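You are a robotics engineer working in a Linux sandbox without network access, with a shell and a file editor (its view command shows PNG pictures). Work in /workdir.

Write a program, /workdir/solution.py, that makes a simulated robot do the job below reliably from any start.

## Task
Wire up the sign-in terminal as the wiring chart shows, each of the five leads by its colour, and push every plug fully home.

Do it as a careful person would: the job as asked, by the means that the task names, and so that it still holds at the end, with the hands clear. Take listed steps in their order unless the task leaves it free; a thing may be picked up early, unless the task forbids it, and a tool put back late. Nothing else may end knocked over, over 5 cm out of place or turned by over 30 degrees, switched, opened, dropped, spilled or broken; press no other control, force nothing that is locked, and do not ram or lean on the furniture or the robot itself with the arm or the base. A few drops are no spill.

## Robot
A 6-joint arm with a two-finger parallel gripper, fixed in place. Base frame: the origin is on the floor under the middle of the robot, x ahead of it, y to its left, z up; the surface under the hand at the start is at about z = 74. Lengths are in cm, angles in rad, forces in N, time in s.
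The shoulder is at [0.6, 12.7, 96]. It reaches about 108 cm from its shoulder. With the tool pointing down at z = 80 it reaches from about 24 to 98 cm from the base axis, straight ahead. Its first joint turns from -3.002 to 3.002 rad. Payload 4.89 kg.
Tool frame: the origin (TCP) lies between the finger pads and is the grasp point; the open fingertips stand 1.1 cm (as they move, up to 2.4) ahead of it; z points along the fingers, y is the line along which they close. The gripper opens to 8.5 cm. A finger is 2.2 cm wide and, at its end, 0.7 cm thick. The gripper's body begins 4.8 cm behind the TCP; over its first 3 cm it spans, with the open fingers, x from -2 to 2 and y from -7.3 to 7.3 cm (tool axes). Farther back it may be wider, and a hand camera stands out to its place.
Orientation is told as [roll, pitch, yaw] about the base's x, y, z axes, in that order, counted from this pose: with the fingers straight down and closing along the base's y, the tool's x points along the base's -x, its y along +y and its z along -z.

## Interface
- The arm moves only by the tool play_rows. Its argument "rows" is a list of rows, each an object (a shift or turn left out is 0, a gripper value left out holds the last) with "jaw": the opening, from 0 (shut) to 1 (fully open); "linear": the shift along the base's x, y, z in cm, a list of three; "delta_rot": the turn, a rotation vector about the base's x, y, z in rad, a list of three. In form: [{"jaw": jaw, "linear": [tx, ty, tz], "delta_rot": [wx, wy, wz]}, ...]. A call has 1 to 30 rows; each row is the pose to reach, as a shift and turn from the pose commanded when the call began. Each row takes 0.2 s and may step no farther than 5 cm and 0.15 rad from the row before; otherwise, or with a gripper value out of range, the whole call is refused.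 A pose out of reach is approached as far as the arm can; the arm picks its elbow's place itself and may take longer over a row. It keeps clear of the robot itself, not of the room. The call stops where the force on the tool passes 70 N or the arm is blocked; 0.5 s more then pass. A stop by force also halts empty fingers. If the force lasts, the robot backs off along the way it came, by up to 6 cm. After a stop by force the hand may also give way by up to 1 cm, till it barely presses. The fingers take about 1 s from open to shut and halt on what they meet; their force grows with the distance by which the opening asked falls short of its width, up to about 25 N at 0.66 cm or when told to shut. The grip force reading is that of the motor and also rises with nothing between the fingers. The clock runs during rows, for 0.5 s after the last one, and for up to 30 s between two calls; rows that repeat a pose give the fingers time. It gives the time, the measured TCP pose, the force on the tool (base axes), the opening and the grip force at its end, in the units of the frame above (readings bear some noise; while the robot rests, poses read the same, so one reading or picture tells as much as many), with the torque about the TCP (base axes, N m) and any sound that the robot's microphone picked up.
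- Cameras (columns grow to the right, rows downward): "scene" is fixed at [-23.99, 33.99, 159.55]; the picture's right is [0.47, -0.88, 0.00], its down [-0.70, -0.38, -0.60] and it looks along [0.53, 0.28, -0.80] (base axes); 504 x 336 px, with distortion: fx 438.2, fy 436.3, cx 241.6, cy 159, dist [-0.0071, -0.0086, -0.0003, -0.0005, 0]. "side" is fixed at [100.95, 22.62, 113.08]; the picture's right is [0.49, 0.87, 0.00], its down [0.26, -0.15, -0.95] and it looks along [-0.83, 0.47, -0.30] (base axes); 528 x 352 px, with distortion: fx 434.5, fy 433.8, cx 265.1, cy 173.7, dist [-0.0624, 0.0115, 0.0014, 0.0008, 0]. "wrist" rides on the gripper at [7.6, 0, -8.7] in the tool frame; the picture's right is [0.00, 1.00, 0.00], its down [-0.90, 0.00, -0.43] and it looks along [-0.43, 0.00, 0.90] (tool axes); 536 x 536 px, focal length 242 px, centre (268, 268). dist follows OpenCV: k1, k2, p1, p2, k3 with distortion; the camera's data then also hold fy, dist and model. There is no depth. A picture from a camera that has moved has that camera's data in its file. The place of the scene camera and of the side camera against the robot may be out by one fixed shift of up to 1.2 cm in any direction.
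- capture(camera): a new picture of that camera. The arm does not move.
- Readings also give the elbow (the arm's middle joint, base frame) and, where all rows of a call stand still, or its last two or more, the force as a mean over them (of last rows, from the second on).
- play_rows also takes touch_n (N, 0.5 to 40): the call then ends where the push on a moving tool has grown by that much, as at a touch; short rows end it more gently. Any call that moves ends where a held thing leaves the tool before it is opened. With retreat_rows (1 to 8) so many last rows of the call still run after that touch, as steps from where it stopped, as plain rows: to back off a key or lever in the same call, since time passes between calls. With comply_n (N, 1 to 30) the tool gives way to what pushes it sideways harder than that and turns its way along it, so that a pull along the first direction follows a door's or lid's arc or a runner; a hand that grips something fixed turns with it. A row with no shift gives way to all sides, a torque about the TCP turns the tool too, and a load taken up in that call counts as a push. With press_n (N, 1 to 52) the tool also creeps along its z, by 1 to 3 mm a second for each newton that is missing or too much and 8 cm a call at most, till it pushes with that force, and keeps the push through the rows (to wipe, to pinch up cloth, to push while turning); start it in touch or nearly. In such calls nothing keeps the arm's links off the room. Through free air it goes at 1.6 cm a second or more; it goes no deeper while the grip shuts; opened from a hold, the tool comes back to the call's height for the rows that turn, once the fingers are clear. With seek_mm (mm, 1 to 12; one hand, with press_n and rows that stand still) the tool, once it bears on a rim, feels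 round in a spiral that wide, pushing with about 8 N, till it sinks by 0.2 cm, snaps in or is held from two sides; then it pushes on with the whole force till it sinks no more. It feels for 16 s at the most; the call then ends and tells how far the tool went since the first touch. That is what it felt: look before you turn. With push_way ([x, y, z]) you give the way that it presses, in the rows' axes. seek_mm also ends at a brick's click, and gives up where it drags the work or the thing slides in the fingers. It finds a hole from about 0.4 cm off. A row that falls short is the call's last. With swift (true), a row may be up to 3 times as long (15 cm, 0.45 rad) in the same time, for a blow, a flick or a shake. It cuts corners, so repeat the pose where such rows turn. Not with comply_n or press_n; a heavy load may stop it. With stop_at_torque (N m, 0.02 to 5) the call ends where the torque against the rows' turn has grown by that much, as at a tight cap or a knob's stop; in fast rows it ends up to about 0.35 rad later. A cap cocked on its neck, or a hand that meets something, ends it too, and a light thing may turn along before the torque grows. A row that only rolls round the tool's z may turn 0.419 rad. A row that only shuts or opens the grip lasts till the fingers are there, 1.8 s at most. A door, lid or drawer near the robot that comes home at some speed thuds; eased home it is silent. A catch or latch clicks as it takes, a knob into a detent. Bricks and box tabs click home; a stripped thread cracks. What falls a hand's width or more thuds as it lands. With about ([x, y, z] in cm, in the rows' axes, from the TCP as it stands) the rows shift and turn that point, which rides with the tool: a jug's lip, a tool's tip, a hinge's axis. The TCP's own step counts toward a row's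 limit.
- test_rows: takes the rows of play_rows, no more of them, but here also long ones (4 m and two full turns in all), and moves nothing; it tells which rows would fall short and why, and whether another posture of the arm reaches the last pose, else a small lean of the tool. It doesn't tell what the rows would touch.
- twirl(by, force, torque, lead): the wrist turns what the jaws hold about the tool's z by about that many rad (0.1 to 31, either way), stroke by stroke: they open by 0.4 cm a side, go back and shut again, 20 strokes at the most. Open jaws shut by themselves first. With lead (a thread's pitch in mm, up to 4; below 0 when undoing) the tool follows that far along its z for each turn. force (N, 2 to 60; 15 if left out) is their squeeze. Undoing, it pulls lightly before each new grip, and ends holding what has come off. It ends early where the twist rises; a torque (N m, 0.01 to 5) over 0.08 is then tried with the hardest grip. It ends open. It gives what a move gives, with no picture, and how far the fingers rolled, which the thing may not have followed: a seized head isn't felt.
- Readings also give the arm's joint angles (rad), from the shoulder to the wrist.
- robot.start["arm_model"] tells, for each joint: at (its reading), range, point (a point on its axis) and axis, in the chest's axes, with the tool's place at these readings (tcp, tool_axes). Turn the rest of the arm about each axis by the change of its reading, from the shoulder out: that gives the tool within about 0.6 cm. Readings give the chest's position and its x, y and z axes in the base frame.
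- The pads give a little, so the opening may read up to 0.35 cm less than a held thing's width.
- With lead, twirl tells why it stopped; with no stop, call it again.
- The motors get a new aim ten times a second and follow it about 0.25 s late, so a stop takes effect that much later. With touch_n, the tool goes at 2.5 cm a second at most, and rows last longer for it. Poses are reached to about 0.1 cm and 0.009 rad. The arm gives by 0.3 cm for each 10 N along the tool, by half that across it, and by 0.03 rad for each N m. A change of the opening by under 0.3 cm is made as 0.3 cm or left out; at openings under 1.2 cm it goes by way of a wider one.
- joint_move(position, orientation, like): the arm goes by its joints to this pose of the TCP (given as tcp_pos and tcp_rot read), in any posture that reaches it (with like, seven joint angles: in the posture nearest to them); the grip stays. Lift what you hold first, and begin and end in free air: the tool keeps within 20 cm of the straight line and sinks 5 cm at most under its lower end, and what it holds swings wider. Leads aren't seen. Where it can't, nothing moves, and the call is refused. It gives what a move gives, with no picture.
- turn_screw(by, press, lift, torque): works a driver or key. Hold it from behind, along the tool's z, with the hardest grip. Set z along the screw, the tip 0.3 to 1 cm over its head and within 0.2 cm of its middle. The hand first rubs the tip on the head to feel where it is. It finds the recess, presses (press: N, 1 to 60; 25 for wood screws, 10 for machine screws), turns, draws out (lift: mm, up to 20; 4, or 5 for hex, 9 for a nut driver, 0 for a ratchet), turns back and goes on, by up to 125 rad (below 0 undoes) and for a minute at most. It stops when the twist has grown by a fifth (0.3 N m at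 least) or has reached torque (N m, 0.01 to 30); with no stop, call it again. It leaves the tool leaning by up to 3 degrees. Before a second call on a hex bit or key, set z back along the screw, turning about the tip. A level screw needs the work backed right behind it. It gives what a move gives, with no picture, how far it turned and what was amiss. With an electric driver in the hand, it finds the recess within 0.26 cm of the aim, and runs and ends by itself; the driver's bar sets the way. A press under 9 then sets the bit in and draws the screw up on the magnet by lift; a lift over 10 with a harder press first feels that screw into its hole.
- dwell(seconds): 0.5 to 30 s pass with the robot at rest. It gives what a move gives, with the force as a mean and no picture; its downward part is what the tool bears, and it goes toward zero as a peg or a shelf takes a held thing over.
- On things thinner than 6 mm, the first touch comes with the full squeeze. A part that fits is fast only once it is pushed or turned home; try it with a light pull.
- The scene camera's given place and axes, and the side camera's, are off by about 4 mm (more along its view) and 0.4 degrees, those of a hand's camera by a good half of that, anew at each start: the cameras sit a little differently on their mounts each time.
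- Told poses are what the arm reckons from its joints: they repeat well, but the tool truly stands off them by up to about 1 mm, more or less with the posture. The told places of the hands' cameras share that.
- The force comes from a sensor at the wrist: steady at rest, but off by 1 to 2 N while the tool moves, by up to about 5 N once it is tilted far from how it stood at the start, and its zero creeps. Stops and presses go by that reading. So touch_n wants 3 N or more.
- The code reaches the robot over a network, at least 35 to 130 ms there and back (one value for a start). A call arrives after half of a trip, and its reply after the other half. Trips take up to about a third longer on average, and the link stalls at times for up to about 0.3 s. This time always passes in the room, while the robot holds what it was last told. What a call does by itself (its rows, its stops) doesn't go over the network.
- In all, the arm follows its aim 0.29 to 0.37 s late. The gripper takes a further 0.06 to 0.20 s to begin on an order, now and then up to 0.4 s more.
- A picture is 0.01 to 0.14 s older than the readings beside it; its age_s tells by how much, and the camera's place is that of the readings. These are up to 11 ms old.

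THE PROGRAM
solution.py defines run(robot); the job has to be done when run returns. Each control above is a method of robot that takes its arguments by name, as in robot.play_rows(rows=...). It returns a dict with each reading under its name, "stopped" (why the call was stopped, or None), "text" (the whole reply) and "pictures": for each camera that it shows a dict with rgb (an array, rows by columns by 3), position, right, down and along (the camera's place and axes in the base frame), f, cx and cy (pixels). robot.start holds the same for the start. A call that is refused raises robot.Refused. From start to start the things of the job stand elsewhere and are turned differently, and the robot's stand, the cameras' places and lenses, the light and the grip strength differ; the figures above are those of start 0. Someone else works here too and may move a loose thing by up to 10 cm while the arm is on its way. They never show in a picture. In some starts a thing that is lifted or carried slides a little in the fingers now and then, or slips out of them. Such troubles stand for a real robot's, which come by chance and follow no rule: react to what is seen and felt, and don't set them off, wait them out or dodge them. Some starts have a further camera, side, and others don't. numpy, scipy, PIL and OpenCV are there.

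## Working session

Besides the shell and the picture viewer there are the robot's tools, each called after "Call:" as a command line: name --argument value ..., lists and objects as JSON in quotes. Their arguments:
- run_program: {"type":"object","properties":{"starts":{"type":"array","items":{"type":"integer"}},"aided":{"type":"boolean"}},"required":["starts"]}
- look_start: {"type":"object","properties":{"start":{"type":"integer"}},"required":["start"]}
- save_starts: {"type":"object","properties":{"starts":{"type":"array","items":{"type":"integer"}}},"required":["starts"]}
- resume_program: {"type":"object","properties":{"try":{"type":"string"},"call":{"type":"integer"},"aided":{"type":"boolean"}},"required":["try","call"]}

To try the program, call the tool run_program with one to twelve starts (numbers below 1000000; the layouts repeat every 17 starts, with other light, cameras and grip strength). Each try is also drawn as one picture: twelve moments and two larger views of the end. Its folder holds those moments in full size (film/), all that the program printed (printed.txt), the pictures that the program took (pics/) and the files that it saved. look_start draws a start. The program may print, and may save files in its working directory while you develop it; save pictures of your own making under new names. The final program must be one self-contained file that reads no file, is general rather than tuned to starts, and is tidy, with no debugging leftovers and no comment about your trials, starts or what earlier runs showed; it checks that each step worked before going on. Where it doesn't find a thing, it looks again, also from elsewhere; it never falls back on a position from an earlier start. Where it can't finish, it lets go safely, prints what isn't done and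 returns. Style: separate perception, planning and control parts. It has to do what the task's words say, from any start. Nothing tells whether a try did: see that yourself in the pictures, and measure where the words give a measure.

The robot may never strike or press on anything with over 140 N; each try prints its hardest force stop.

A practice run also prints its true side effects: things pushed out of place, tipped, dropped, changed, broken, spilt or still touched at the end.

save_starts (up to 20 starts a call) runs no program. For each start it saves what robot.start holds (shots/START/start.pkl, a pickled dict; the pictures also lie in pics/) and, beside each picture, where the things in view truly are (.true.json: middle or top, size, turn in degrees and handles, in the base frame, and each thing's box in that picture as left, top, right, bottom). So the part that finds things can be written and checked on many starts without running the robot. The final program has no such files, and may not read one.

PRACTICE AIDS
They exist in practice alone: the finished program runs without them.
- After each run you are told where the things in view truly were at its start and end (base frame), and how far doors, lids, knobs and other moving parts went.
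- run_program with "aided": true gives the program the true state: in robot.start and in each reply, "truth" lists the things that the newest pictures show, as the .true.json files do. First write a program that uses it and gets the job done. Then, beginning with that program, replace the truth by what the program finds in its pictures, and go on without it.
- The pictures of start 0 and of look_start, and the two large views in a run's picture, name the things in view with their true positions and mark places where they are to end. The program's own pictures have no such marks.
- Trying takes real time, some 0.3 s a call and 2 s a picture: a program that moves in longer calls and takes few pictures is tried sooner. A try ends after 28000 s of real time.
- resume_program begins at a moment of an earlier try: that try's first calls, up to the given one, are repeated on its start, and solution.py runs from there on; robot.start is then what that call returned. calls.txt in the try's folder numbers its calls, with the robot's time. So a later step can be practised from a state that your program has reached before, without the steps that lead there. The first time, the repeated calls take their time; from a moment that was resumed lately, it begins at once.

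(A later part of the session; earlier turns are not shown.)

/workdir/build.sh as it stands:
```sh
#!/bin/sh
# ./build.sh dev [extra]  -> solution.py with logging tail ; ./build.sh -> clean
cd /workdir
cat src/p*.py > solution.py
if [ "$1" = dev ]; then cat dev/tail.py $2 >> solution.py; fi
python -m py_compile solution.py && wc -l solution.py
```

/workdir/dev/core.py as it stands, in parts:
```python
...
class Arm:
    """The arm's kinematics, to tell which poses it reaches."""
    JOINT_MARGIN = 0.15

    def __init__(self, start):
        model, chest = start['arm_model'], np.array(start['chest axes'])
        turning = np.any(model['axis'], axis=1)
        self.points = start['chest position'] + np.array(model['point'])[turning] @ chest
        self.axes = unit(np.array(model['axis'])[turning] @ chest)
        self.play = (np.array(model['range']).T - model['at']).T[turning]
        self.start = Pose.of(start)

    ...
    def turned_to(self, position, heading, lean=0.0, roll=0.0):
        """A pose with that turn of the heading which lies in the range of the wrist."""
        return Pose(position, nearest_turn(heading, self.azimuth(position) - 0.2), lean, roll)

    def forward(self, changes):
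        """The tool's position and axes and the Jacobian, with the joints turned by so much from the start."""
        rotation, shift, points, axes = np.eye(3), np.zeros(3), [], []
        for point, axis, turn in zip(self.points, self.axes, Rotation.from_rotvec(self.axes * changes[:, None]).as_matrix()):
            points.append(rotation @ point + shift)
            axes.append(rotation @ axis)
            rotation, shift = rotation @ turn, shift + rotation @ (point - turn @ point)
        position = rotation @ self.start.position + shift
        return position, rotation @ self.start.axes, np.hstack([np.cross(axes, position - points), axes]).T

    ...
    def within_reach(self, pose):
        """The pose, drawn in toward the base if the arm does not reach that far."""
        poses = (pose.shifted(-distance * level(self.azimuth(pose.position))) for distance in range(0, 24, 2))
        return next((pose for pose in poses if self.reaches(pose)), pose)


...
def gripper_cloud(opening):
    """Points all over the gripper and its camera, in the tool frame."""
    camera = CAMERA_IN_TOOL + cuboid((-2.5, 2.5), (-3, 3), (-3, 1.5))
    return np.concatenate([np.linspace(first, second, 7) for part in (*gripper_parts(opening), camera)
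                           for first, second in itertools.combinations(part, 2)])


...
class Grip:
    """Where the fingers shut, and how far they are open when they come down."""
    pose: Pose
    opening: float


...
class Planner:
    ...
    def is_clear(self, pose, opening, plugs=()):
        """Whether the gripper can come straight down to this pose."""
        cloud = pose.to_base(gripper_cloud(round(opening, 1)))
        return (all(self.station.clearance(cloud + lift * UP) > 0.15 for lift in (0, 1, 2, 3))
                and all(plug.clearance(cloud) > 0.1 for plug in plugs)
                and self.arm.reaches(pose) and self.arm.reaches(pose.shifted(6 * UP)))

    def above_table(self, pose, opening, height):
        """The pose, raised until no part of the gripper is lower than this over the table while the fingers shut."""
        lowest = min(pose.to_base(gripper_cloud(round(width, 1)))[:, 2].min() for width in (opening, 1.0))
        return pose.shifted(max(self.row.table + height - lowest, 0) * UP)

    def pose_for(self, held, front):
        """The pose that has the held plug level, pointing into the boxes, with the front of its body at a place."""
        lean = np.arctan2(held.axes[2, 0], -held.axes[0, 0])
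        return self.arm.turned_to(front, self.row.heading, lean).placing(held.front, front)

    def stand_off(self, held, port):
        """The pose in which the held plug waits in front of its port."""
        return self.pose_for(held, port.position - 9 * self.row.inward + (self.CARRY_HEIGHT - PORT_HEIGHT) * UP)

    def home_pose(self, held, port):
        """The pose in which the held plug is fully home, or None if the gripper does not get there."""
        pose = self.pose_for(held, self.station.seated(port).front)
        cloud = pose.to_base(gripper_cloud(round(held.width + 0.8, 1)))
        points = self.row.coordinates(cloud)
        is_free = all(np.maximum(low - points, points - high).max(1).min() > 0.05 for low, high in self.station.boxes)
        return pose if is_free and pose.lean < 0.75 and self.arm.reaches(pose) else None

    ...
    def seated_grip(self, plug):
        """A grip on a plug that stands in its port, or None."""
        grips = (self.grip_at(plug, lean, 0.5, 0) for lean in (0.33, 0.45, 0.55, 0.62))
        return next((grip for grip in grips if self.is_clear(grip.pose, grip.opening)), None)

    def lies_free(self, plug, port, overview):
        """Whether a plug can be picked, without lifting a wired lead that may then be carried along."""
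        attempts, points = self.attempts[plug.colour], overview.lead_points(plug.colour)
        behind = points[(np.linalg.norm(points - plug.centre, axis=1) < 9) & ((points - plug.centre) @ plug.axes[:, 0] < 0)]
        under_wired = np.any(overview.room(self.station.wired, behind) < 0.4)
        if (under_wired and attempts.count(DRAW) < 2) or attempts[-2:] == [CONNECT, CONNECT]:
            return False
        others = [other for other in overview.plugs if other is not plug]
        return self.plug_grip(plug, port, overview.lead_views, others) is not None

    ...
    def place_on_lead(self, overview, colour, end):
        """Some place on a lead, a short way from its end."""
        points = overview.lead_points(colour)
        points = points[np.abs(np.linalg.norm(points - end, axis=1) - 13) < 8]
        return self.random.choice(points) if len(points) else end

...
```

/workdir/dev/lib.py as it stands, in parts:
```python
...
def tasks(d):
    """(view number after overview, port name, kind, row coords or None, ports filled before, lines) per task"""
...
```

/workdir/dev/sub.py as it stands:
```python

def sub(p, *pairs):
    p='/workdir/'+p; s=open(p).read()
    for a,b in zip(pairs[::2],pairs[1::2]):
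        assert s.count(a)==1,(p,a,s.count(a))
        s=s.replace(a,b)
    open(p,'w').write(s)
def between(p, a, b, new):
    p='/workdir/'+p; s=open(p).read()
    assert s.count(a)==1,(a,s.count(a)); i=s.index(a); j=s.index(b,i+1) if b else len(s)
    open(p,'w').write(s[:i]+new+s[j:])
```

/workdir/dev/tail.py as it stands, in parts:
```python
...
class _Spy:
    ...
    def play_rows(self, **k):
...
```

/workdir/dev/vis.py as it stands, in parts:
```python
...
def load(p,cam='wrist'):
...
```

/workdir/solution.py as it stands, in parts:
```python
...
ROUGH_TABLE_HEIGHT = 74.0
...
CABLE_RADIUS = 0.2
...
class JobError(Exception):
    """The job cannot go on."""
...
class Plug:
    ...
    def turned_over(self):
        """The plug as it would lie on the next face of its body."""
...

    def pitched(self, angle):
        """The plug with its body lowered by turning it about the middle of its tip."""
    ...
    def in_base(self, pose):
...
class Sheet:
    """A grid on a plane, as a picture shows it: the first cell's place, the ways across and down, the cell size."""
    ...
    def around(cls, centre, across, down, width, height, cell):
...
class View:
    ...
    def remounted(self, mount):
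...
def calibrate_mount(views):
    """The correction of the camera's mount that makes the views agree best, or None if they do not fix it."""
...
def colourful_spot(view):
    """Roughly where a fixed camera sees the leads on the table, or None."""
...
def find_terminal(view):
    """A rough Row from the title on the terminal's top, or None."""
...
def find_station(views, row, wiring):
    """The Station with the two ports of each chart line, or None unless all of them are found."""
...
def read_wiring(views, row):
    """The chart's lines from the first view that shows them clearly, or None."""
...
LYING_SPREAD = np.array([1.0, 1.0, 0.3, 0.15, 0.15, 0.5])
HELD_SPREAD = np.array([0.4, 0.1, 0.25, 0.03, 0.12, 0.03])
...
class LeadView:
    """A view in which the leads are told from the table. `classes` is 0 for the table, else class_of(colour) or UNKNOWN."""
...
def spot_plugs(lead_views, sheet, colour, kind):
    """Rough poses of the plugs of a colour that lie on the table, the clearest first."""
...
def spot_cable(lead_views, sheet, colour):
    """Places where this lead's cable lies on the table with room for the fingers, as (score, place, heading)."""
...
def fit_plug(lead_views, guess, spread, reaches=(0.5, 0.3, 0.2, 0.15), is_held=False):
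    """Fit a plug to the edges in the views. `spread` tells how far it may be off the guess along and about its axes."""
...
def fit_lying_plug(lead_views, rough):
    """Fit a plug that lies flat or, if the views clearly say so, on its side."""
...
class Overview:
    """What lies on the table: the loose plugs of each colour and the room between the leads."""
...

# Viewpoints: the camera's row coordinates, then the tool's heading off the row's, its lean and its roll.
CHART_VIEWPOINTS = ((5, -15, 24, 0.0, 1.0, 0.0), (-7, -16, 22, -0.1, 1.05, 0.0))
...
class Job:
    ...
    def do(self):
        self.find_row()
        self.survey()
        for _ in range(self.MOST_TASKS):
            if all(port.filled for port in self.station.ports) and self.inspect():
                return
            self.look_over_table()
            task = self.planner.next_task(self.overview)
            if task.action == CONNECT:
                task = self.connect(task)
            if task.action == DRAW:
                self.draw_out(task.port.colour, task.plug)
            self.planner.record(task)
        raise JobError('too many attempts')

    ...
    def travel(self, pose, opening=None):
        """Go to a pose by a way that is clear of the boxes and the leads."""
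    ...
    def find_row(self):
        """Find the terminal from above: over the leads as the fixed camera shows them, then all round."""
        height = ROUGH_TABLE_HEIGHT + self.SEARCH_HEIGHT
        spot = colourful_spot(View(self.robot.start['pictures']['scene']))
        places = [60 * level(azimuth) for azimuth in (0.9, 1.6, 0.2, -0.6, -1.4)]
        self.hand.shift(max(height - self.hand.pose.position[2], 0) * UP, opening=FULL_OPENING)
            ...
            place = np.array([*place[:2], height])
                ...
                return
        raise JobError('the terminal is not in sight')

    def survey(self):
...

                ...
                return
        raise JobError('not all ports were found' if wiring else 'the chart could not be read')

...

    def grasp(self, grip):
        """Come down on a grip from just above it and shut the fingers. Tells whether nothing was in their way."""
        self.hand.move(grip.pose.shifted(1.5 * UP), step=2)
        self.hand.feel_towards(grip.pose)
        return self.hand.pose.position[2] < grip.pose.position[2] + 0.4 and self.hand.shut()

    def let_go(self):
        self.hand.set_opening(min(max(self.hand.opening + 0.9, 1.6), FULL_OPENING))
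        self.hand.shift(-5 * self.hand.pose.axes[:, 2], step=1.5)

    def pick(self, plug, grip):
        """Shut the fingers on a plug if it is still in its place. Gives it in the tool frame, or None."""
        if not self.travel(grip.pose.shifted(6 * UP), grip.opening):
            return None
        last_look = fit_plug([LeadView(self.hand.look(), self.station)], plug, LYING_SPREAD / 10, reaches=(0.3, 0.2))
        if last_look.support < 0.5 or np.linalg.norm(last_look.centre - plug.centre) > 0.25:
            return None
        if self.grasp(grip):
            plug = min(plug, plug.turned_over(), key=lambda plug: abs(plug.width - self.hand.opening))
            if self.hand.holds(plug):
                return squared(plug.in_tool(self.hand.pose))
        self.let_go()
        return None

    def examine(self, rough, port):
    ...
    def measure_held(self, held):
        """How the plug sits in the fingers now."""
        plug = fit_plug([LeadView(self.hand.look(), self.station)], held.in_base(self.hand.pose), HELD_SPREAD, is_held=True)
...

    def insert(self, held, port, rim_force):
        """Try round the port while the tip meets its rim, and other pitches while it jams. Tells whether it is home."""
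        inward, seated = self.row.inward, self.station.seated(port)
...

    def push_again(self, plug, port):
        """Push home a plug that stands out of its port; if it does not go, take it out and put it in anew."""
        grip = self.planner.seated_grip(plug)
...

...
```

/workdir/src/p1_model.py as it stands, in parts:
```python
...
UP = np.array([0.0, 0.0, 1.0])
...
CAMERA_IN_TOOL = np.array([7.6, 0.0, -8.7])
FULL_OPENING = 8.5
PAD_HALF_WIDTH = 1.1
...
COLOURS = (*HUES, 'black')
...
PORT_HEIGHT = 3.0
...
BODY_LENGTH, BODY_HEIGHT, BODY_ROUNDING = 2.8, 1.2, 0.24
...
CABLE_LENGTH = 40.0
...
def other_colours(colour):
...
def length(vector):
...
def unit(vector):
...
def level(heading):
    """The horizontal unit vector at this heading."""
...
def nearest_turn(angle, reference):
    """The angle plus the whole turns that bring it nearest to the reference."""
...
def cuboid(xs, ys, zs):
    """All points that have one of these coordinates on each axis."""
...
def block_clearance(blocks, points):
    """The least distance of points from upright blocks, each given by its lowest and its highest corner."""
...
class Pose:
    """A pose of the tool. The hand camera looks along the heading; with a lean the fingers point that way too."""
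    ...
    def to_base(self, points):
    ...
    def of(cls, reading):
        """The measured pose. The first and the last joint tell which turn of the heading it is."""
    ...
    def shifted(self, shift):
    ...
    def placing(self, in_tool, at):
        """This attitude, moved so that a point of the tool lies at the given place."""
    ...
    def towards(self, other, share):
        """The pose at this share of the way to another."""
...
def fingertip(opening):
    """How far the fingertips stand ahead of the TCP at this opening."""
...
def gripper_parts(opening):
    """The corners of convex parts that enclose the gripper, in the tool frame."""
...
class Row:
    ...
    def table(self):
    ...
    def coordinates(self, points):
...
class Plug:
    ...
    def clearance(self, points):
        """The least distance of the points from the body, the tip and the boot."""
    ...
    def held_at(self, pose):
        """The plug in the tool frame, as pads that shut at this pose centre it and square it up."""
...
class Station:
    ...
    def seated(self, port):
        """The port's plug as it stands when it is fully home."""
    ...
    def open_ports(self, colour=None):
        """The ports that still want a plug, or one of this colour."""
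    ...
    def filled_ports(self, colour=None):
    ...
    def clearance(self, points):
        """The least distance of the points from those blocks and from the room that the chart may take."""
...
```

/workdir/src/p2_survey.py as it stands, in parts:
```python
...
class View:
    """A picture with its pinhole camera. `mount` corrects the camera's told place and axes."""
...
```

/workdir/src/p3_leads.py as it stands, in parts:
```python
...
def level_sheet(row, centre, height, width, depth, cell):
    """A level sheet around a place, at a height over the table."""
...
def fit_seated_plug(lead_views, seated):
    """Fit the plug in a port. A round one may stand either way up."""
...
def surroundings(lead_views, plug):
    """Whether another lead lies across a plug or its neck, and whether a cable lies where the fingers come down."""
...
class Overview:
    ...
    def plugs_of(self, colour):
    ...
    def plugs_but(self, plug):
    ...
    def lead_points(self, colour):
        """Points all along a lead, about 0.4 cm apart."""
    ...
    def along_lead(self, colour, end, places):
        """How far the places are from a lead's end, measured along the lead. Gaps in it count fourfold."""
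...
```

```bash
cd /workdir
cat > src/p4_plan.py <<'E'

# ======================================================================================================================
# Planning
# ======================================================================================================================

class Arm:
    """The arm's kinematics, to tell which poses it reaches."""
    JOINT_MARGIN = 0.15

    def __init__(self, start):
        model, chest = start['arm_model'], np.array(start['chest axes'])
        turning = np.any(model['axis'], axis=1)
        self.points = start['chest position'] + np.array(model['point'])[turning] @ chest
        self.axes = unit(np.array(model['axis'])[turning] @ chest)
        self.play = (np.array(model['range']).T - model['at']).T[turning] + (self.JOINT_MARGIN, -self.JOINT_MARGIN)
        self.start = Pose.of(start)

    def azimuth(self, position):
        x, y, _ = position - self.points[0]
        return np.arctan2(y, x)

    def turned_to(self, position, heading, lean=0.0, roll=0.0):
        """A pose with that turn of the heading which lies in the range of the wrist."""
        return Pose(position, nearest_turn(heading, self.azimuth(position) - 0.2), lean, roll)

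    def forward(self, changes):
        """The tool's position and axes and the Jacobian, with the joints turned by so much from the start."""
        rotation, shift, points, axes = np.eye(3), np.zeros(3), [], []
        turns = Rotation.from_rotvec(self.axes * changes[:, None]).as_matrix()
        for point, axis, turn in zip(self.points, self.axes, turns):
            points.append(rotation @ point + shift)
            axes.append(rotation @ axis)
            rotation, shift = rotation @ turn, shift + rotation @ (point - turn @ point)
        position = rotation @ self.start.position + shift
        return position, rotation @ self.start.axes, np.hstack([np.cross(axes, position - points), axes]).T

    def reaches(self, pose):
        swing = self.azimuth(pose.position) - self.azimuth(self.start.position)
        changes = np.array([swing, 0, 0, 0, 0, swing - pose.heading + self.start.heading])
        for _ in range(25):
            position, axes, jacobian = self.forward(changes)
            error = np.concatenate([pose.position - position, Rotation.from_matrix(pose.axes @ axes.T).as_rotvec()])
            if np.abs(error).max() < 0.003:
                return np.all((changes > self.play[:, 0]) & (changes < self.play[:, 1]))
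            step = np.linalg.lstsq(jacobian, error, rcond=1e-5)[0]
            changes += step / max(1, np.abs(step).max() / 0.4)
        return False

    def within_reach(self, pose):
        """The pose, drawn in toward the base if the arm does not reach that far."""
        poses = (pose.shifted(-distance * level(self.azimuth(pose.position))) for distance in range(0, 24, 2))
        return next(filter(self.reaches, poses), pose)


@lru_cache(None)
def gripper_cloud(opening):
    """Points all over the gripper and its camera, in the tool frame."""
    camera = CAMERA_IN_TOOL + cuboid((-2.5, 2.5), (-3, 3), (-3, 1.5))
    return np.concatenate([np.linspace(first, second, 7) for part in (*gripper_parts(opening), camera)
                           for first, second in itertools.combinations(part, 2)])


def gripper_at(pose, opening):
    return pose.to_base(gripper_cloud(round(opening, 1)))


@dataclass(frozen=True)
class Grip:
    """Where the fingers shut, and how far they are open when they come down."""
    pose: Pose
    opening: float


class PosePlanner:
    """Finds poses in which the gripper takes and places plugs and cables without meeting anything else."""
    LOW_GRIP, HIGH_GRIP = 0.12, 0.45  # the fingertips' height over the table; the high one passes over a cable
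    PAD_SETBACK = 0.7
    CABLE_OPENING, RELEASE_OPENING = 1.6, 3.0
    CARRY_HEIGHT, STAND_OFF = 5.0, 9.0
    TOPPLE_ROLL = 0.9

    def __init__(self, arm, station):
        self.arm, self.station, self.row = arm, station, station.row

    def is_clear(self, pose, opening, plugs=()):
        """Whether the gripper can come straight down to this pose."""
        cloud = gripper_at(pose, opening)
        return (all(self.station.clearance(cloud + lift * UP) > 0.15 for lift in (0, 1, 2, 3))
                and all(plug.clearance(cloud) > 0.1 for plug in plugs)
                and self.arm.reaches(pose) and self.arm.reaches(pose.shifted(6 * UP)))

    def above_table(self, pose, opening, height):
        """The pose, raised until no part of the gripper is lower than this over the table while the fingers shut."""
        lowest = min(gripper_at(pose, width)[:, 2].min() for width in (opening, 1.0))
        return pose.shifted(max(self.row.table + height - lowest, 0) * UP)

    def pose_for(self, held, front):
        """The pose that has the held plug level, pointing into the boxes, with the front of its body at a place."""
        lean = np.arctan2(held.axes[2, 0], -held.axes[0, 0])
        return self.arm.turned_to(front, self.row.heading, lean).placing(held.front, front)

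    def stand_off(self, held, port):
        """The pose in which the held plug waits in front of its port."""
        return self.pose_for(held, port.position - self.STAND_OFF * self.row.inward
                             + (self.CARRY_HEIGHT - PORT_HEIGHT) * UP)

    def home_pose(self, held, port):
        """The pose in which the held plug is fully home, or None if the gripper does not get there."""
        pose = self.pose_for(held, port.position)
        room = block_clearance(self.station.boxes, self.row.coordinates(gripper_at(pose, held.width + 0.8)))
        return pose if room > 0.05 and pose.lean < 0.75 and self.arm.reaches(pose) else None

    def resting_pose(self, held, port, overview):
        """A pose that lays the held plug down in the open in front of its port; askew if it has to tip over."""
        right = self.row.coordinates(port.position)[0]
        places = self.row.place(cuboid(right - np.sign(right) * np.arange(10), range(-20, -9), [held.height / 2 + 0.1]))
        place = places[np.minimum(overview.room(other_colours(port.colour), places), 3).argmax()]
        upright = self.pose_for(held, place + BODY_LENGTH / 2 * self.row.inward)
        for roll in () if held.fits_port else (-self.TOPPLE_ROLL, self.TOPPLE_ROLL):
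            askew = replace(upright, roll=roll).placing(held.centre, place)
            askew = self.above_table(askew, self.RELEASE_OPENING, self.HIGH_GRIP)
            if self.is_clear(askew, self.RELEASE_OPENING):
                return askew
        return self.above_table(upright, self.RELEASE_OPENING, self.LOW_GRIP)

    def grip_at(self, plug, lean, gap, height):
        """A grip on a plug's body that leans toward its tip, with a gap on either side and a height over the table."""
        opening = plug.width + 2 * gap
        pad_end = plug.place([BODY_LENGTH / 2 - self.PAD_SETBACK - PAD_HALF_WIDTH * np.cos(lean), 0,
                              self.LOW_GRIP - plug.height / 2 + PAD_HALF_WIDTH * np.sin(lean)])
        pose = self.arm.turned_to(pad_end, plug.heading, lean + plug.rise).placing(fingertip(plug.width) * UP, pad_end)
        return Grip(self.above_table(pose, opening, height), opening)

    def plug_grip(self, plug, port, cable_beside, others):
        """A grip with which a loose plug can be taken and put into the port, or None."""
        leans = (0.22, 0.33, 0.45, 0.55) if cable_beside else (0.33, 0.22, 0.45, 0.55, 0.62)
        for lean, gap in itertools.product(leans, (0.6, 0.35)):
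            grip = self.grip_at(plug, lean, gap, self.HIGH_GRIP if cable_beside else self.LOW_GRIP)
            if self.is_clear(grip.pose, grip.opening, others) and self.home_pose(plug.held_at(grip.pose), port):
                return grip
        return None

    def seated_grip(self, plug):
        """A grip on a plug that stands in its port, or None."""
        grips = (self.grip_at(plug, lean, 0.5, 0) for lean in (0.33, 0.45, 0.55, 0.62))
        return next((grip for grip in grips if self.is_clear(grip.pose, grip.opening)), None)

    def cable_grip(self, place, heading, end, plugs):
        """A grip on a cable that runs along this heading, facing the lead's end if it can; or None."""
        heading += np.pi * (level(heading) @ (end - place) < 0)
        for turn, tilt, lean in itertools.product((0, np.pi), (0, 0.15), (0, 0.15)):
            roll = tilt * np.sign(level(heading + turn + np.pi / 2) @ self.row.inward)
            pose = self.arm.turned_to(place, heading + turn, lean, roll).placing(fingertip(1.0) * UP, place - 1.3 * UP)
            pose = self.above_table(pose, 1.0, 0.0)
            if self.is_clear(pose, self.CABLE_OPENING, plugs):
                return Grip(pose, self.CABLE_OPENING)
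        return None


class DrawPlanner:
    """Plans how to draw a plug into the open by its cable, from near the boxes or from under other leads.

    Each place on the cable is weighed with each of the SHIFTS, so arrays run over the places, then over the shifts."""
    SHIFTS = np.array([distance * level(step * np.pi / 12) for distance in (7, 11, 16, 22) for step in range(24)])

    def __init__(self, poses):
        self.poses, self.station, self.row = poses, poses.station, poses.row
        self.random = np.random.default_rng(0)
        self.places_tried = []

    def lead_end(self, overview, colour):
        """The best guess at a plug that is not in sight: the part of its lead farthest from the other end; or None."""
        points = overview.lead_points(colour)
        if not len(points):
            return None
        other_end, *_ = (*(plug.centre for plug in overview.plugs_of(colour)),
                         *(port.position for port in self.station.filled_ports(colour)),
                         points[cdist(points, points).sum(1).argmin()])
        along = overview.along_lead(colour, other_end, points)
        return points[np.where(along < 1.5 * CABLE_LENGTH, along, -along).argmax()]

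    def place_on_lead(self, overview, colour, end):
        """Some place on a lead, a short way from its end."""
        points = overview.lead_points(colour)
        points = points[np.abs(length(points - end) - 13) < 8]
        return self.random.choice(points) if len(points) else end

    def landings(self, end, places, spans):
        """Where the lead's end comes to lie, trailing behind the fingers by its span of cable."""
        landings = end
        for share in np.linspace(0, 1, 16):
            rope = landings - places - share * self.SHIFTS
            landings = landings - unit(rope) * np.maximum(length(rope) - spans, 0)[..., None]
        return landings

    def grip_costs(self, scores, places, spans, colour, overview):
        """Low for a place that is clearly seen, near the plug, apart from other leads and not tried before."""
        tried = sum(length((places - place)[..., :2]) < 2 for place in self.places_tried)
        bundled = overview.room(other_colours(colour), places) < 0.6
        return 5 * (1 - scores) + 0.15 * spans + 3 * bundled + 1.5 * tried

    def way_costs(self, places, landings, overview):
        """Low for a short way that keeps off the wired leads and takes the plug out from under them."""
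        goals = places + self.SHIFTS
        hooks_wired, stays_under = (overview.room(self.station.wired, np.linspace(start, goals, 16)).min(0) < 1.2
                                    for start in (np.broadcast_to(places, goals.shape), landings))
        return 0.04 * length(self.SHIFTS) + 8 * hooks_wired + 3 * stays_under

    def landing_costs(self, end, landings, goals, colour, overview):
        """Low where the plug ends in a new place, off the boxes and the other leads, and points toward the ports."""
        distance = self.row.distance(landings)
        return (np.maximum(6 - length(landings - end), 0)
                + np.maximum(10 - distance, 0) + 0.3 * np.maximum(distance - 24, 0)
                - np.minimum(overview.room(other_colours(colour), landings), 3.5)
                + 5 * np.maximum(0.1 - unit(landings - goals) @ self.row.inward, 0))

    def allowed(self, places, along, colour):
        """Which shifts stay in the work area and do not strain a plug that is in its port."""
        goals = places + self.SHIFTS
        right, inward, _ = np.moveaxis(self.row.coordinates(goals), -1, 0)
        allowed = (inward < -8) & (inward > -32) & (np.abs(right) < 42)
        for port in self.station.filled_ports(colour):
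            slack = np.maximum(CABLE_LENGTH - 1.15 * along, length(places - port.position) - 1)
            allowed &= length(goals - port.position) < slack
        return allowed

    def plan(self, spots, end, colour, overview):
        """The grip at one of the spots on the cable and the pose to let go at, or None."""
        spots = [spot for spot in spots if length(spot[1] - end) > 4]
        if not spots:
            return None
        scores, places, headings = (np.array(column)[:, None] for column in zip(*spots))
        along = overview.along_lead(colour, end, places[:, 0])[:, None]
        spans = np.minimum(along, 1.25 * length(places - end))
        landings, goals = self.landings(end, places, spans), places + self.SHIFTS
        costs = (self.grip_costs(scores, places, spans, colour, overview) + self.way_costs(places, landings, overview)
                 + self.landing_costs(end, landings, goals, colour, overview))
        costs += self.random.uniform(0, 0.4, costs.shape)
        costs[~self.allowed(places, along, colour)] = np.inf
        for spot in costs.min(1).argsort():
            grip = self.poses.cable_grip(places[spot, 0], headings[spot, 0], end, overview.plugs)
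            for shift in costs[spot].argsort()[:10] if grip else ():
                before, after = end - places[spot, 0], landings[spot, shift] - goals[spot, shift]
                turn = np.clip(np.arctan2(np.cross(before, after)[2], before @ after), -1.2, 1.2)
                goal = replace(grip.pose.shifted(self.SHIFTS[shift]), heading=grip.pose.heading + turn)
                if np.isfinite(costs[spot, shift]) and self.poses.is_clear(goal, grip.opening):
                    return grip, goal
        return None

    def record(self, grip):
        self.places_tried.append(grip.pose.position)


class Action(Enum):
    CONNECT, DRAW = range(2)


@dataclass(frozen=True)
class Task:
    """A port and its loose plug (None if it is not in sight), to connect or first to draw into the open."""
    action: Action
    port: Port
    plug: Plug


class TaskPlanner:
    """Chooses what to do next. It keeps count of what has been tried on each lead since it last got a plug in."""

    def __init__(self, poses):
        self.poses, self.station, self.row = poses, poses.station, poses.row
        self.attempts = {colour: [] for colour in COLOURS}

    def record(self, task):
        colour = task.port.colour
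        self.attempts[colour] = [] if task.port.filled else [*self.attempts[colour], task.action]

    def grip_for(self, plug, port, lead_views, others):
        """A grip on a loose plug, or None if it is to be drawn into the open first."""
        covered, cable_beside = surroundings(lead_views, plug)
        if (covered and self.attempts[plug.colour].count(Action.DRAW) < 4) or abs(plug.rise) > 0.4:
            return None
        return self.poses.plug_grip(plug, port, cable_beside, others)

    def lies_free(self, plug, port, overview):
        """Whether a plug can be picked, without lifting a wired lead that may then be carried along."""
        attempts, points = self.attempts[plug.colour], overview.lead_points(plug.colour)
        behind = points[(length(points - plug.centre) < 9) & ((points - plug.centre) @ plug.axes[:, 0] < 0)]
        under_wired = np.any(overview.room(self.station.wired, behind) < 0.4)
        if (under_wired and attempts.count(Action.DRAW) < 2) or attempts[-2:] == [Action.CONNECT] * 2:
            return False
        return self.grip_for(plug, port, overview.lead_views, overview.plugs_but(plug)) is not None

    def options(self, colour, overview):
        """The tasks that are open for a lead, each with its cost.

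        A begun lead comes first, then the one nearest the boxes, before others hang over it; a stubborn one waits."""
        ports = self.station.open_ports(colour)
        plugs = sorted(overview.plugs_of(colour), key=lambda plug: plug.centre @ self.row.right)
        distances = [self.row.distance(plug.centre) for plug in plugs]
        cost = 0.5 * np.mean(distances or [20]) if len(ports) == 2 else -10
        cost += 5 * max(len(self.attempts[colour]) - 2, 0)
        if len(plugs) < len(ports):
            yield cost + 10, Task(Action.DRAW, ports[0], None)
            if plugs and plugs[0].axes[:, 0] @ self.row.right > 0:
                ports.reverse()
        for plug, port, distance in zip(plugs, ports, distances):
            if self.lies_free(plug, port, overview):
                stretch = min((length(other.centre - port.position) for other in plugs if other is not plug), default=36)
                yield cost + 0.5 * max(32 - stretch, 0) - 0.02 * stretch, Task(Action.CONNECT, port, plug)
            else:
                yield cost + (-2 if distance < 5.5 else 3), Task(Action.DRAW, port, plug)

    def next_task(self, overview):
        options = (option for colour in COLOURS for option in self.options(colour, overview))
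        return min(options, key=lambda option: option[0])[1]

E
cat > src/p5_control.py <<'E'

# ======================================================================================================================
# Control
# ======================================================================================================================

class Push(Enum):
    HOME, ON_RIM, JAMMED, FAILED = range(4)


class Hand:
    """The gripper with its camera. Every move starts from the measured pose, so that errors do not add up."""
    ROWS_PER_CALL = 20
    GIVE = 0.018  # cm for each N across the tool
    PUSH_STEP, OVERSHOOT = 0.12, 0.7
    LIGHT_FORCE, HOME_FORCE, JAM_MARGIN = 6.5, 16.0, 13.0

    def __init__(self, robot):
        self.robot, self.reading = robot, robot.start
        self.mount = np.zeros(6)

    @property
    def pose(self):
        return Pose.of(self.reading)

    @property
    def opening(self):
        return self.reading['gripper_width']

    @property
    def holds_something(self):
        return self.opening > 0.05 and self.reading['finger_force'] > 5

    @property
    def heard_snap(self):
        return any(line.startswith('heard') and 'snap' in line for line in self.reading['text'].splitlines())

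    def holds(self, plug):
        return abs(self.opening - plug.width) < 0.1

    def look(self):
        return View(self.robot.capture(camera='wrist')['pictures']['wrist'], self.mount, self.pose, self.opening)

    def move(self, target, step=4.0, turn=0.13, opening=None, **options):
        """Go straight to a pose, by at most `step` and `turn` a row. Tells whether the tool got there."""
        start = self.pose
        swing = length([target.heading - start.heading, target.lean - start.lean, target.roll - start.roll])
        count = int(max(length(target.position - start.position) / step, swing / turn)) + 1
        poses = [start.towards(target, min(number / count, 1)) for number in range(1, count + 2)]
        jaw = {} if opening is None else {'jaw': opening / FULL_OPENING}
        for chunk in np.array_split(poses, len(poses) // self.ROWS_PER_CALL + 1):
            base = self.pose
            rows = [{'linear': (pose.position - base.position).tolist(),
                     'delta_rot': Rotation.from_matrix(pose.axes @ base.axes.T).as_rotvec().tolist(), **jaw}
                    for pose in chunk]
            self.reading = self.robot.play_rows(rows=rows, **options)
            if self.reading['stopped'] or length(self.pose.position - chunk[-1].position) > 0.7:
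                return False
        return abs(self.pose.heading - target.heading) < 0.05

    def shift(self, shift, **options):
        return self.move(self.pose.shifted(shift), **options)

    def feel_towards(self, target):
        """Go slowly to a pose, or until the tool touches something."""
        self.move(target, step=0.4, touch_n=4)

    def draw_towards(self, target):
        """Go to a pose with a lead in the fingers. Tells whether the tool got there without the lead catching."""
        return self.move(target, step=1, turn=0.1, touch_n=6)

    def set_opening(self, *openings):
        """Take the fingers through these openings to the last one. Tells whether no force stopped that."""
        rows = [{'jaw': opening / FULL_OPENING} for opening in (*openings, openings[-1], openings[-1])]
        self.reading = self.robot.play_rows(rows=rows)
        return not self.reading['stopped']

    def shut(self):
        """Shut the fingers slowly, so that they do not ride up hard on a cable. Tells whether they hold something."""
        return self.set_opening(*np.arange(self.opening - 0.35, 0.9, -0.35), 0) and self.holds_something

    def let_go(self):
        """Open the fingers a little and draw them back along themselves."""
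        self.set_opening(np.clip(self.opening + 0.9, 1.6, FULL_OPENING))
        self.shift(-5 * self.pose.axes[:, 2], step=1.5)

    def nudge(self, shift):
        """Shift the aim a little, also against a load."""
        self.reading = self.robot.play_rows(rows=[{'linear': shift.tolist()}] * 2)

    def push(self, held, seated, rim_force):
        """Push the held plug straight on to its seat in small steps, and ease off again. Tells how that ended.

        A socket gives way as the force grows and ends with a snap; its rim does not give at all."""
        direction = seated.axes[:, 0]
        at_rest, outcome = self.reading['wrist_force'] @ direction, None
        light_depth, snapped = -np.inf, False
        while outcome is None:
            self.nudge(self.PUSH_STEP * direction)
            depth = (self.pose.to_base(held.front) - seated.front) @ direction
            force = at_rest - self.reading['wrist_force'] @ direction
            tip_outside = depth < 0.4 - held.kind.tip
            snapped = snapped or self.heard_snap
            light_depth = depth if force < self.LIGHT_FORCE else light_depth
            if snapped:
                outcome = Push.HOME if force > self.HOME_FORCE or depth > self.OVERSHOOT else None
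            elif depth > self.OVERSHOOT or self.reading['stopped']:
                outcome = Push.FAILED
            elif force > rim_force and depth - light_depth < 0.09 and tip_outside:
                outcome = Push.ON_RIM
            elif force > rim_force + self.JAM_MARGIN:
                outcome = Push.ON_RIM if tip_outside else Push.JAMMED
        self.nudge(-self.GIVE * force * direction)
        return outcome

E
grep -h "^  grasp" runs/02[12]_*/log.txt | awk '{print $(NF-1), $NF}' | sort -n | uniq -c | awk '{printf "%s:%s/%s  ", $1,$2,$3}'; grep -h "finger\|grip" runs/022_start25/printed.txt | head
```

```text
1:0.0/18.6  1:0.0/25.8  1:0.0/31.8  1:0.0/41.7  1:0.08/42.1  1:0.12/22.6  1:0.13/25.4  1:0.14/27.7  1:0.16/30.5  1:0.16/32.7  1:0.2/30.7  1:0.2/41.7  1:0.2/41.8  1:0.21/40.9  1:0.23/25.7  1:0.23/26.1  1:0.23/30.8  1:0.23/30.9  1:0.23/37.0  1:0.24/23.1  1:0.24/31.3  1:0.24/41.6  1:0.24/41.9  1:0.24/42.5  2:0.24/42.8  1:0.25/28.2  1:0.26/25.7  1:0.26/26.3  1:0.27/23.5  1:0.27/33.0  1:0.27/33.3  1:0.27/36.9  1:0.27/42.7  1:0.28/22.6  1:0.28/22.9  1:0.28/23.1  1:0.28/31.7  1:0.28/31.9  1:0.28/32.0  1:0.29/27.6  3:0.29/27.8  1:0.29/27.9  1:0.29/28.0  1:0.29/30.6  1:0.29/33.2  1:0.29/35.7  1:0.29/40.2  1:0.29/40.5  1:0.3/36.5  1:0.3/36.9  1:0.3/37.7  1:0.32/22.7  1:0.32/27.7  1:0.32/30.5  1:0.32/30.6  2:0.32/30.9  1:0.32/31.4  1:0.32/31.8  2:0.32/32.4  1:0.32/32.5  1:0.32/32.6  1:0.32/32.7  2:0.32/33.0  1:0.32/33.1  1:0.32/35.4  1:0.32/35.7  1:0.32/35.8  1:0.32/40.5  1:0.32/40.8  1:0.32/41.0  1:0.32/41.7  1:0.32/41.8  1:0.32/42.7  1:0.32/43.0  1:0.32/43.1  1:0.33/25.6  1:0.33/25.8  1:0.35/31.1  1:0.36/27.4  2:0.36/27.9  1:0.36/41.7  2:0.37/22.6  1:0.37/23.5  1:0.37/23.7  1:0.47/41.2  1:0.52/31.7  1:0.52/32.1  1:0.56/31.7  1:0.56/32.1  1:0.61/27.6  1:0.61/27.8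  1:0.61/27.9  1:1.2/22.5  1:1.2/22.8  1:1.39/23.5  1:1.39/23.6  2:1.39/23.7  2:1.39/24.0  1:1.39/24.8  1:1.39/24.9  1:1.39/25.2  1:1.39/25.5  1:1.39/25.8  1:1.39/25.9  1:1.39/29.6  1:1.39/29.8  1:1.39/30.2  1:1.39/30.3  1:1.39/30.7  1:1.39/30.8  1:1.39/31.9  1:1.39/32.0  1:1.39/32.1  2:1.39/32.3  1:1.39/32.5  1:1.39/41.1  1:1.39/41.4  1:1.39/42.1  1:1.39/42.6  1:1.39/42.7  1:1.39/42.9  1:1.4/22.1  1:1.4/22.3  1:1.4/22.4  1:1.4/22.8  1:1.4/26.8  1:1.4/26.9  1:1.4/27.5  2:1.4/27.7  1:1.4/27.9  2:1.4/29.8  1:1.4/30.1  1:1.4/30.2  1:1.4/30.3  1:1.4/30.4  3:1.4/31.0  1:1.4/31.2  1:1.4/31.3  1:1.4/31.7  1:1.4/31.8  1:1.4/31.9  1:1.4/32.1  1:1.4/32.2  1:1.4/32.4  1:1.4/32.5  1:1.4/39.3  1:1.4/40.0  1:1.4/41.0  1:1.4/41.1  1:1.4/41.3  1:1.4/41.6  1:1.41/34.9  1:1.41/35.0  1:1.41/35.1  1:1.41/35.2  1:1.41/35.6  1:1.41/35.8  1:1.41/36.0  1:1.41/36.1  1:1.41/36.2  1:1.41/36.3  1:1.41/36.4  1:1.41/36.6  1:1.41/40.2  1:1.41/40.4  3:1.41/40.5  1:1.41/40.6  1:1.57/0.1  1:1.67/21.2  1:1.67/23.7  1:1.67/26.5  1:1.67/32.8  1:1.67/33.3  1:1.67/36.6  1:1.67/36.9  1:1.67/41.2  1:1.68/19.6  1:1.68/19.9  1:1.68/20.6  1:1.68/22.0  1:1.68/22.1  1:1.68/24.2  2:1.68/27.1  1:1.68/27.2  1:1.68/27.4  2:1.68/27.6  1:1.68/28.9  1:1.68/29.0  1:1.68/30.3  1:1.68/31.6  1:1.68/32.8  1:1.68/32.9  1:1.68/34.3  1:1.68/34.4  1:1.68/35.6  1:1.69/18.9  1:1.69/24.7  1:1.69/24.9  1:1.69/25.2  1:1.71/27.9  1:1.71/35.1  1:1.72/21.9  1:1.72/22.2  1:1.72/22.8  1:1.72/24.4  1:1.72/25.5  1:1.72/27.3  1:1.72/31.6  1:1.72/32.4  1:1.72/32.6  1:1.72/35.0  1:1.72/39.0  1:1.72/42.7  2:1.73/20.3  1:1.73/21.0  1:1.73/23.9  1:1.73/24.1  1:1.73/26.4  2:1.73/30.3  1:1.73/31.0  1:1.73/33.2  1:1.73/41.1  1:1.79/22.8  1:1.84/22.7  
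```

```bash
cd /workdir/dev; python - <<'E'
from sub import *
sub('src/p5_control.py',
'''    ROWS_PER_CALL = 20
''','''    ROWS_PER_CALL = 20
    TRAVEL_HEIGHT = 11.5
''',
'''        self.mount = np.zeros(6)
''','''        self.mount, self.table = np.zeros(6), ROUGH_TABLE_HEIGHT
''',
'''    def feel_towards(self, target):''','''    def travel(self, target, opening=None):
        """Go to a pose by a way that is clear of the boxes and the leads. Tells whether the tool got there."""
        def headroom(pose):
            return max(self.table + self.TRAVEL_HEIGHT - pose.position[2], 0)

        return ((headroom(self.pose) < 1 or self.shift(headroom(self.pose) * UP, step=3))
                and self.move(target.shifted(headroom(target) * UP), opening=opening)
                and (headroom(target) < 0.1 or self.move(target, step=2)))

    def feel_towards(self, target):''',
'''    def let_go(self):
        """Open the fingers a little and draw them back along themselves."""
        self.set_opening(np.clip(self.opening + 0.9, 1.6, FULL_OPENING))
        self.shift(-5 * self.pose.axes[:, 2], step=1.5)
''','''    def grasp(self, grip):
        """Come down on a grip from above it and shut the fingers. Tells whether they got there and hold something."""
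        if not self.move(grip.pose.shifted(1.5 * UP), step=2):
            return False
        self.feel_towards(grip.pose)
        return self.pose.position[2] < grip.pose.position[2] + 0.4 and self.shut()

    def let_go(self):
        """Open the fingers a little and draw them back along themselves."""
        self.set_opening(np.clip(self.opening + 0.9, 1.6, FULL_OPENING))
        self.shift(-5 * self.pose.axes[:, 2], step=1.5)

    def put_back(self, grip):
        """Take a lead that has caught on something back to where it was picked, and let go."""
        self.move(grip.pose.shifted((self.pose.position - grip.pose.position) * UP), step=1, turn=0.1)
        self.feel_towards(grip.pose.shifted(0.2 * UP))
        self.let_go()

    def set_down(self):
        """Lower whatever the fingers hold until it touches, and let go."""
        if self.holds_something:
            self.feel_towards(self.pose.shifted((self.table - self.pose.position[2]) * UP))
            self.let_go()
''')
E
cd ..
cat > src/p6_job.py <<'E'

# ======================================================================================================================
# The job: looking
# ======================================================================================================================

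# Viewpoints: the camera's row coordinates, then the tool's heading off the row's, its lean and its roll.
CHART_VIEWPOINTS = ((5, -15, 24, 0.0, 1.0, 0.0), (-7, -16, 22, -0.1, 1.05, 0.0))
STATION_VIEWPOINTS = ((-22, -16, 27, 0.3, 0.45, 0.0), (-36, -16, 26, -0.1, 0.45, 0.2), (-34, -17, 14, -0.3, 0.6, 0.0),
                      (-20, -17, 14, 0.35, 0.6, -0.25), (-7, -17, 13, -0.3, 0.65, 0.25), (7, -17, 13, 0.3, 0.65, -0.25),
                      (20, -17, 14, -0.35, 0.6, 0.25), (33, -17, 14, 0.2, 0.6, 0.0), (31, -17, 25, -0.1, 0.45, 0.0),
                      (17, -14, 27, -0.3, 0.3, 0.3), (0, -10, 38, 0.0, -0.15, 0.0))
TABLE_VIEWPOINTS = ((21, -22, 36, 0.0, 0.05, 0.0), (-21, -22, 36, 0.0, 0.05, 0.0))
FURTHER_VIEWPOINTS = ((-21, -31, 34, 0.0, -0.2, 0.0), (21, -31, 34, 0.0, -0.2, 0.0))
REST_VIEWPOINT = (0, -25, 30, 0.0, 0.3, 0.0)


class Scout:
    """Takes the hand camera round and tells what it finds. Where it misses something, it looks again from elsewhere."""
    SEARCH_HEIGHT, CLOSE_HEIGHT = 38.0, 21.0
    SEARCH_AZIMUTHS, SEARCH_RADIUS = (0.9, 1.6, 0.2, -0.6, -1.4), 60.0
    SURVEY_OFFSETS = ((0, 0, 0), (4, -2, 1), (-4, 1, 2), (8, -4, 0))
    CABLE_HEIGHTS = (CABLE_RADIUS, 1.0, 1.8, 2.6)

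    def __init__(self, hand, arm):
        self.hand, self.arm = hand, arm
        self.row = self.station = None

    def go_to(self, viewpoint):
        *coordinates, turn, lean, roll = viewpoint
        place = self.row.point(*coordinates)
        pose = self.arm.turned_to(place, self.row.heading + turn, lean, roll).placing(CAMERA_IN_TOOL, place)
        self.hand.travel(self.arm.within_reach(pose))

    def look_from(self, viewpoint):
        """A view from as near to the viewpoint as the hand gets."""
        self.go_to(viewpoint)
        return self.hand.look()

    def look_at_leads(self, viewpoints):
        return [LeadView(self.look_from(viewpoint), self.station) for viewpoint in viewpoints]

    def look_closely(self, place, offsets=((-7, -10), (7, -10), (0, 0))):
        right, inward, _ = self.row.coordinates(place)
        return self.look_at_leads((right + across, min(inward + ahead, -3), self.CLOSE_HEIGHT, 0.0, 0.15, 0.0)
                                  for across, ahead in offsets)

    def find_row(self, scene):
        """Find the terminal from above: over the leads as the fixed camera's view shows them, then all round."""
        height = ROUGH_TABLE_HEIGHT + self.SEARCH_HEIGHT
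        places = [colourful_spot(scene), *(self.SEARCH_RADIUS * level(azimuth) for azimuth in self.SEARCH_AZIMUTHS)]
        self.hand.shift(max(height - self.hand.pose.position[2], 0) * UP, opening=FULL_OPENING)
        for place, turn in itertools.product((place for place in places if place is not None), (0, 0.7, -0.7)):
            place = np.array([*place[:2], height])
            self.hand.move(self.arm.within_reach(self.arm.turned_to(place, self.arm.azimuth(place) + turn, 0.3)))
            self.row = find_terminal(self.hand.look())
            if self.row:
                return
        raise JobError('the terminal is not in sight')

    def survey(self):
        """Calibrate the camera, read the chart and measure the ports."""
        def look_from_all(viewpoints):
            return [self.look_from(np.add(viewpoint, (*offset, 0, 0, 0))) for viewpoint in viewpoints]

        self.hand.travel(self.arm.turned_to(self.row.point(0, -10, self.SEARCH_HEIGHT), self.row.heading, 0.3))
        chart_views, views, wiring = [], [], None
        for offset in self.SURVEY_OFFSETS:
            chart_views = chart_views if wiring else look_from_all(CHART_VIEWPOINTS)
            views += look_from_all(STATION_VIEWPOINTS)
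            mount = calibrate_mount(chart_views + views[-len(STATION_VIEWPOINTS):])
            if mount is None:
                continue
            self.hand.mount = mount
            chart_views, views = ([view.remounted(mount) for view in group] for group in (chart_views, views))
            wiring = wiring or read_wiring(chart_views, self.row)
            self.station = wiring and find_station(chart_views + views, self.row, wiring)
            if self.station:
                self.row, self.hand.table = self.station.row, self.station.row.table
                return
        raise JobError('not all ports were found' if wiring else 'the chart could not be read')

    def look_over_table(self):
        """An Overview of the loose plugs and the leads."""
        overview = Overview(self.look_at_leads(TABLE_VIEWPOINTS), self.station)
        if overview.is_complete:
            return overview
        return Overview(overview.lead_views + self.look_at_leads(FURTHER_VIEWPOINTS), self.station)

    def measure_lying(self, rough):
        """A loose plug as it is measured from close by (None if it is not found there), and the views of it."""
        lead_views = self.look_closely(rough.centre)
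        sheet = Sheet.around(rough.centre, self.row.right, -self.row.inward, 12, 12, 0.1)
        guess = min(spot_plugs(lead_views, sheet, rough.colour, rough.kind), default=None,
                    key=lambda plug: length(plug.centre - rough.centre))
        return guess and fit_lying_plug(lead_views, guess), lead_views

    def still_lies(self, plug):
        """Whether a plug under the hand is still where it was measured."""
        now = fit_plug([LeadView(self.hand.look(), self.station)], plug, LYING_SPREAD / 10, reaches=(0.3, 0.2))
        return now.support >= 0.5 and length(now.centre - plug.centre) < 0.25

    def measure_held(self, held):
        """How the plug sits in the fingers now."""
        lead_views, pose = [LeadView(self.hand.look(), self.station)], self.hand.pose
        return fit_plug(lead_views, held.in_base(pose), HELD_SPREAD, is_held=True).held_at(pose)

    def measure_cable(self, place, colour):
        """The spots near a place where a lead's cable can be taken, on the table or hanging over it."""
        lead_views = self.look_closely(place)
        sheets = [level_sheet(self.row, place, height, 20, 16, 0.08) for height in self.CABLE_HEIGHTS]
        return [spot for sheet in sheets for spot in spot_cable(lead_views, sheet, colour)]

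    def measure_seated(self, ports):
        """The plugs in neighbouring ports, None for a port that shows no plug."""
        middle, plugs = np.mean([port.position for port in ports], axis=0), [None] * len(ports)
        for offsets in (((-3, -4), (3, -4)), ((-6, -9), (6, -9))):
            lead_views = self.look_closely(middle, offsets)
            for number, port in enumerate(ports):
                plug = plugs[number] or fit_seated_plug(lead_views, self.station.seated(port))
                plugs[number] = plug if plug.support >= 0.45 else None
            if all(plugs):
                break
        return plugs


# ======================================================================================================================
# The job: handling
# ======================================================================================================================

class Fitter:
    """Puts the plugs into their ports one by one, and checks each step before the next."""
    MOST_TASKS = 60
    MOST_STANDING_OUT = 0.2
    RIM_FORCES = (12.0, 18.0)
    SEARCH_OFFSETS = ((0, 0), (0, -0.28), (0, 0.28), (0.24, -0.14), (-0.24, -0.14), (0.24, 0.14), (-0.24, 0.14),
                      (0, -0.55), (0, 0.55))
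    SEARCH_PITCHES = (0, 0.06, -0.06, 0.12, -0.12)

    def __init__(self, hand, arm, scout):
        self.hand, self.scout, self.station, self.row = hand, scout, scout.station, scout.row
        self.poses = PosePlanner(arm, self.station)
        self.draws, self.tasks = DrawPlanner(self.poses), TaskPlanner(self.poses)
        self.overview = None

    def wire_up(self):
        for _ in range(self.MOST_TASKS):
            if self.station.open_ports():
                self.do_next_task()
            elif self.inspect():
                return
        raise JobError('too many attempts')

    def do_next_task(self):
        self.overview = self.scout.look_over_table()
        task = self.tasks.next_task(self.overview)
        if task.action is Action.CONNECT:
            task = self.connect(task)
        if task.action is Action.DRAW:
            self.draw_out(task.port.colour, task.plug)
        self.tasks.record(task)

    def inspect(self):
        """Look at every port, and push home a plug that stands out. Tells whether all were right."""
        ports = self.station.ports
        plugs = [plug for pair in zip(ports[::2], ports[1::2]) for plug in self.scout.measure_seated(pair)]
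        faults = [(port, plug) for port, plug in zip(ports, plugs)
                  if not plug or (port.position - plug.front) @ self.row.inward > self.MOST_STANDING_OUT]
        for port, plug in faults:
            port.filled = False
            if plug:
                self.push_again(plug, port)
        return not faults

    def connect(self, task):
        """Pick a loose plug and put it into its port. Gives the task, changed to DRAW if the plug is not free."""
        plug, lead_views = self.scout.measure_lying(task.plug)
        if not plug:
            return task
        grip = self.tasks.grip_for(plug, task.port, lead_views, self.overview.plugs_but(task.plug))
        if not grip or plug.support <= 0.6:
            return Task(Action.DRAW, task.port, plug)
        held = self.pick(plug, grip)
        if not held:
            return task
        if (self.hand.draw_towards(grip.pose.shifted(self.poses.CARRY_HEIGHT * UP))
                and self.hand.draw_towards(self.poses.stand_off(held, task.port))):
            self.plug_in(held, task.port)
        elif self.hand.shut() and self.hand.holds(held):
            self.hand.put_back(grip)
            return Task(Action.DRAW, task.port, plug)
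        else:
            self.hand.let_go()
        return task

    def pick(self, plug, grip):
        """Shut the fingers on a plug if it is still in its place. Gives it in the tool frame, or None."""
        if not (self.hand.travel(grip.pose.shifted(6 * UP), grip.opening) and self.scout.still_lies(plug)):
            return None
        if self.hand.grasp(grip):
            plug = min(plug, plug.turned_over(), key=lambda lying: abs(lying.width - self.hand.opening))
            if self.hand.holds(plug):
                return plug.held_at(self.hand.pose)
        self.hand.let_go()
        return None

    def plug_in(self, held, port):
        """Push the held plug home from in front of its port, and let go; lay it down if that fails."""
        for rim_force in self.RIM_FORCES if held.fits_port else ():
            held = self.scout.measure_held(held)
            port.filled = held.support >= 0.5 and self.insert(held, port, rim_force)
            if port.filled or not (self.hand.holds(held) and self.hand.move(self.poses.stand_off(held, port), step=1)):
                break
        if self.hand.holds_something and not port.filled:
            pose = self.poses.resting_pose(held, port, self.overview)
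            if not self.hand.draw_towards(pose.shifted(3 * UP)):
                self.hand.set_down()
                return
            self.hand.feel_towards(pose)
        self.hand.let_go()

    def insert(self, held, port, rim_force):
        """Try round the port while the tip meets its rim, and other pitches while it jams. Tells whether it is home."""
        inward, seated, tip = self.row.inward, self.station.seated(port), held.kind.tip
        homes = [home for pitch in self.SEARCH_PITCHES if (home := self.poses.home_pose(held.pitched(pitch), port))]
        offsets = [right * self.row.right + up * UP for right, up in self.SEARCH_OFFSETS]
        if not (homes and self.hand.draw_towards(homes[0].shifted(-(tip + 2) * inward))):
            return False
        while homes and offsets:
            in_line = self.hand.move(homes[0].shifted(offsets[0] - (tip + 0.4) * inward), step=0.4)
            outcome = self.hand.push(held, seated, rim_force) if in_line and self.hand.holds(held) else Push.FAILED
            if outcome is Push.HOME:
                return True
            self.hand.shift(-(0.5 if outcome is Push.ON_RIM else tip) * inward, step=0.25)
            if outcome is Push.FAILED:
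                break
            (offsets if outcome is Push.ON_RIM else homes).pop(0)
        self.hand.shift(-2.5 * inward, step=0.4)
        return False

    def push_again(self, plug, port):
        """Push home a plug that stands out of its port; if it does not go, take it out and put it in anew."""
        grip = self.poses.seated_grip(plug)
        held = grip and self.pick(plug, grip)
        if not held:
            return
        port.filled = self.hand.push(held, self.station.seated(port), self.RIM_FORCES[0]) is Push.HOME
        if (not port.filled and self.hand.shift(-3 * self.row.inward, step=0.4)
                and self.hand.move(self.poses.stand_off(held, port), step=1)):
            self.plug_in(held, port)
        else:
            self.hand.let_go()

    def draw_out(self, colour, plug):
        """Draw a plug into the open by its cable. The next look over the table tells how that came out."""
        overview = self.overview
        end = plug.centre if plug else self.draws.lead_end(overview, colour)
        if end is None:
            return
        rough = self.draws.plan(spot_cable(overview.lead_views, overview.sheet, colour), end, colour, overview)
        place = rough[0].pose.position if rough else self.draws.place_on_lead(overview, colour, end)
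        plan = self.draws.plan(self.scout.measure_cable(place, colour), end, colour, overview)
        if not plan:
            return
        grip, goal = plan
        self.draws.record(grip)
        if not (self.hand.travel(grip.pose.shifted(6 * UP), grip.opening) and self.hand.grasp(grip)):
            self.hand.let_go()
        elif self.hand.shift(1.5 * UP, step=1) and self.hand.draw_towards(goal.shifted(1.5 * UP)):
            self.hand.feel_towards(goal.shifted(0.4 * UP))
            self.hand.let_go()
        else:
            self.hand.put_back(grip)


def run(robot):
    hand, arm = Hand(robot), Arm(robot.start)
    scout = Scout(hand, arm)
    try:
        scout.find_row(View(robot.start['pictures']['scene']))
        scout.survey()
        Fitter(hand, arm, scout).wire_up()
    except Exception as error:
        names = [port.name for port in scout.station.open_ports()] if scout.station else ['all']
        print(f'Not done: {error}. Ports without their plug: {", ".join(names) or "none, but not all are confirmed"}.')
        hand.set_down()
    if scout.row:
        scout.go_to(REST_VIEWPOINT)
E
./build.sh; awk 'length>120{print FILENAME": "FNR": "length}' solution.py; python -m pyflakes solution.py 2>&1 | head; python - <<'E'
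import ast,re
s=open('/workdir/solution.py').read(); t=ast.parse(s)
names=set()
for n in ast.walk(t):
    if isinstance(n,(ast.FunctionDef,ast.ClassDef)): names.add(n.name)
    if isinstance(n,ast.Name) and isinstance(n.ctx,ast.Store): names.add(n.id)
    if isinstance(n,ast.alias): names.add(n.asname or n.name)
    if isinstance(n,ast.arg): names.add(n.arg)
print([n for n in names if len(re.findall(r'\b'+n+r'\b',s))<2])
E
grep -n "np.linalg.norm" solution.py
```

```text
1720 solution.py
solution.py: 1282: 121
python3.13: No module named pyflakes
[]
76:    return np.linalg.norm(vector, axis=-1)
```

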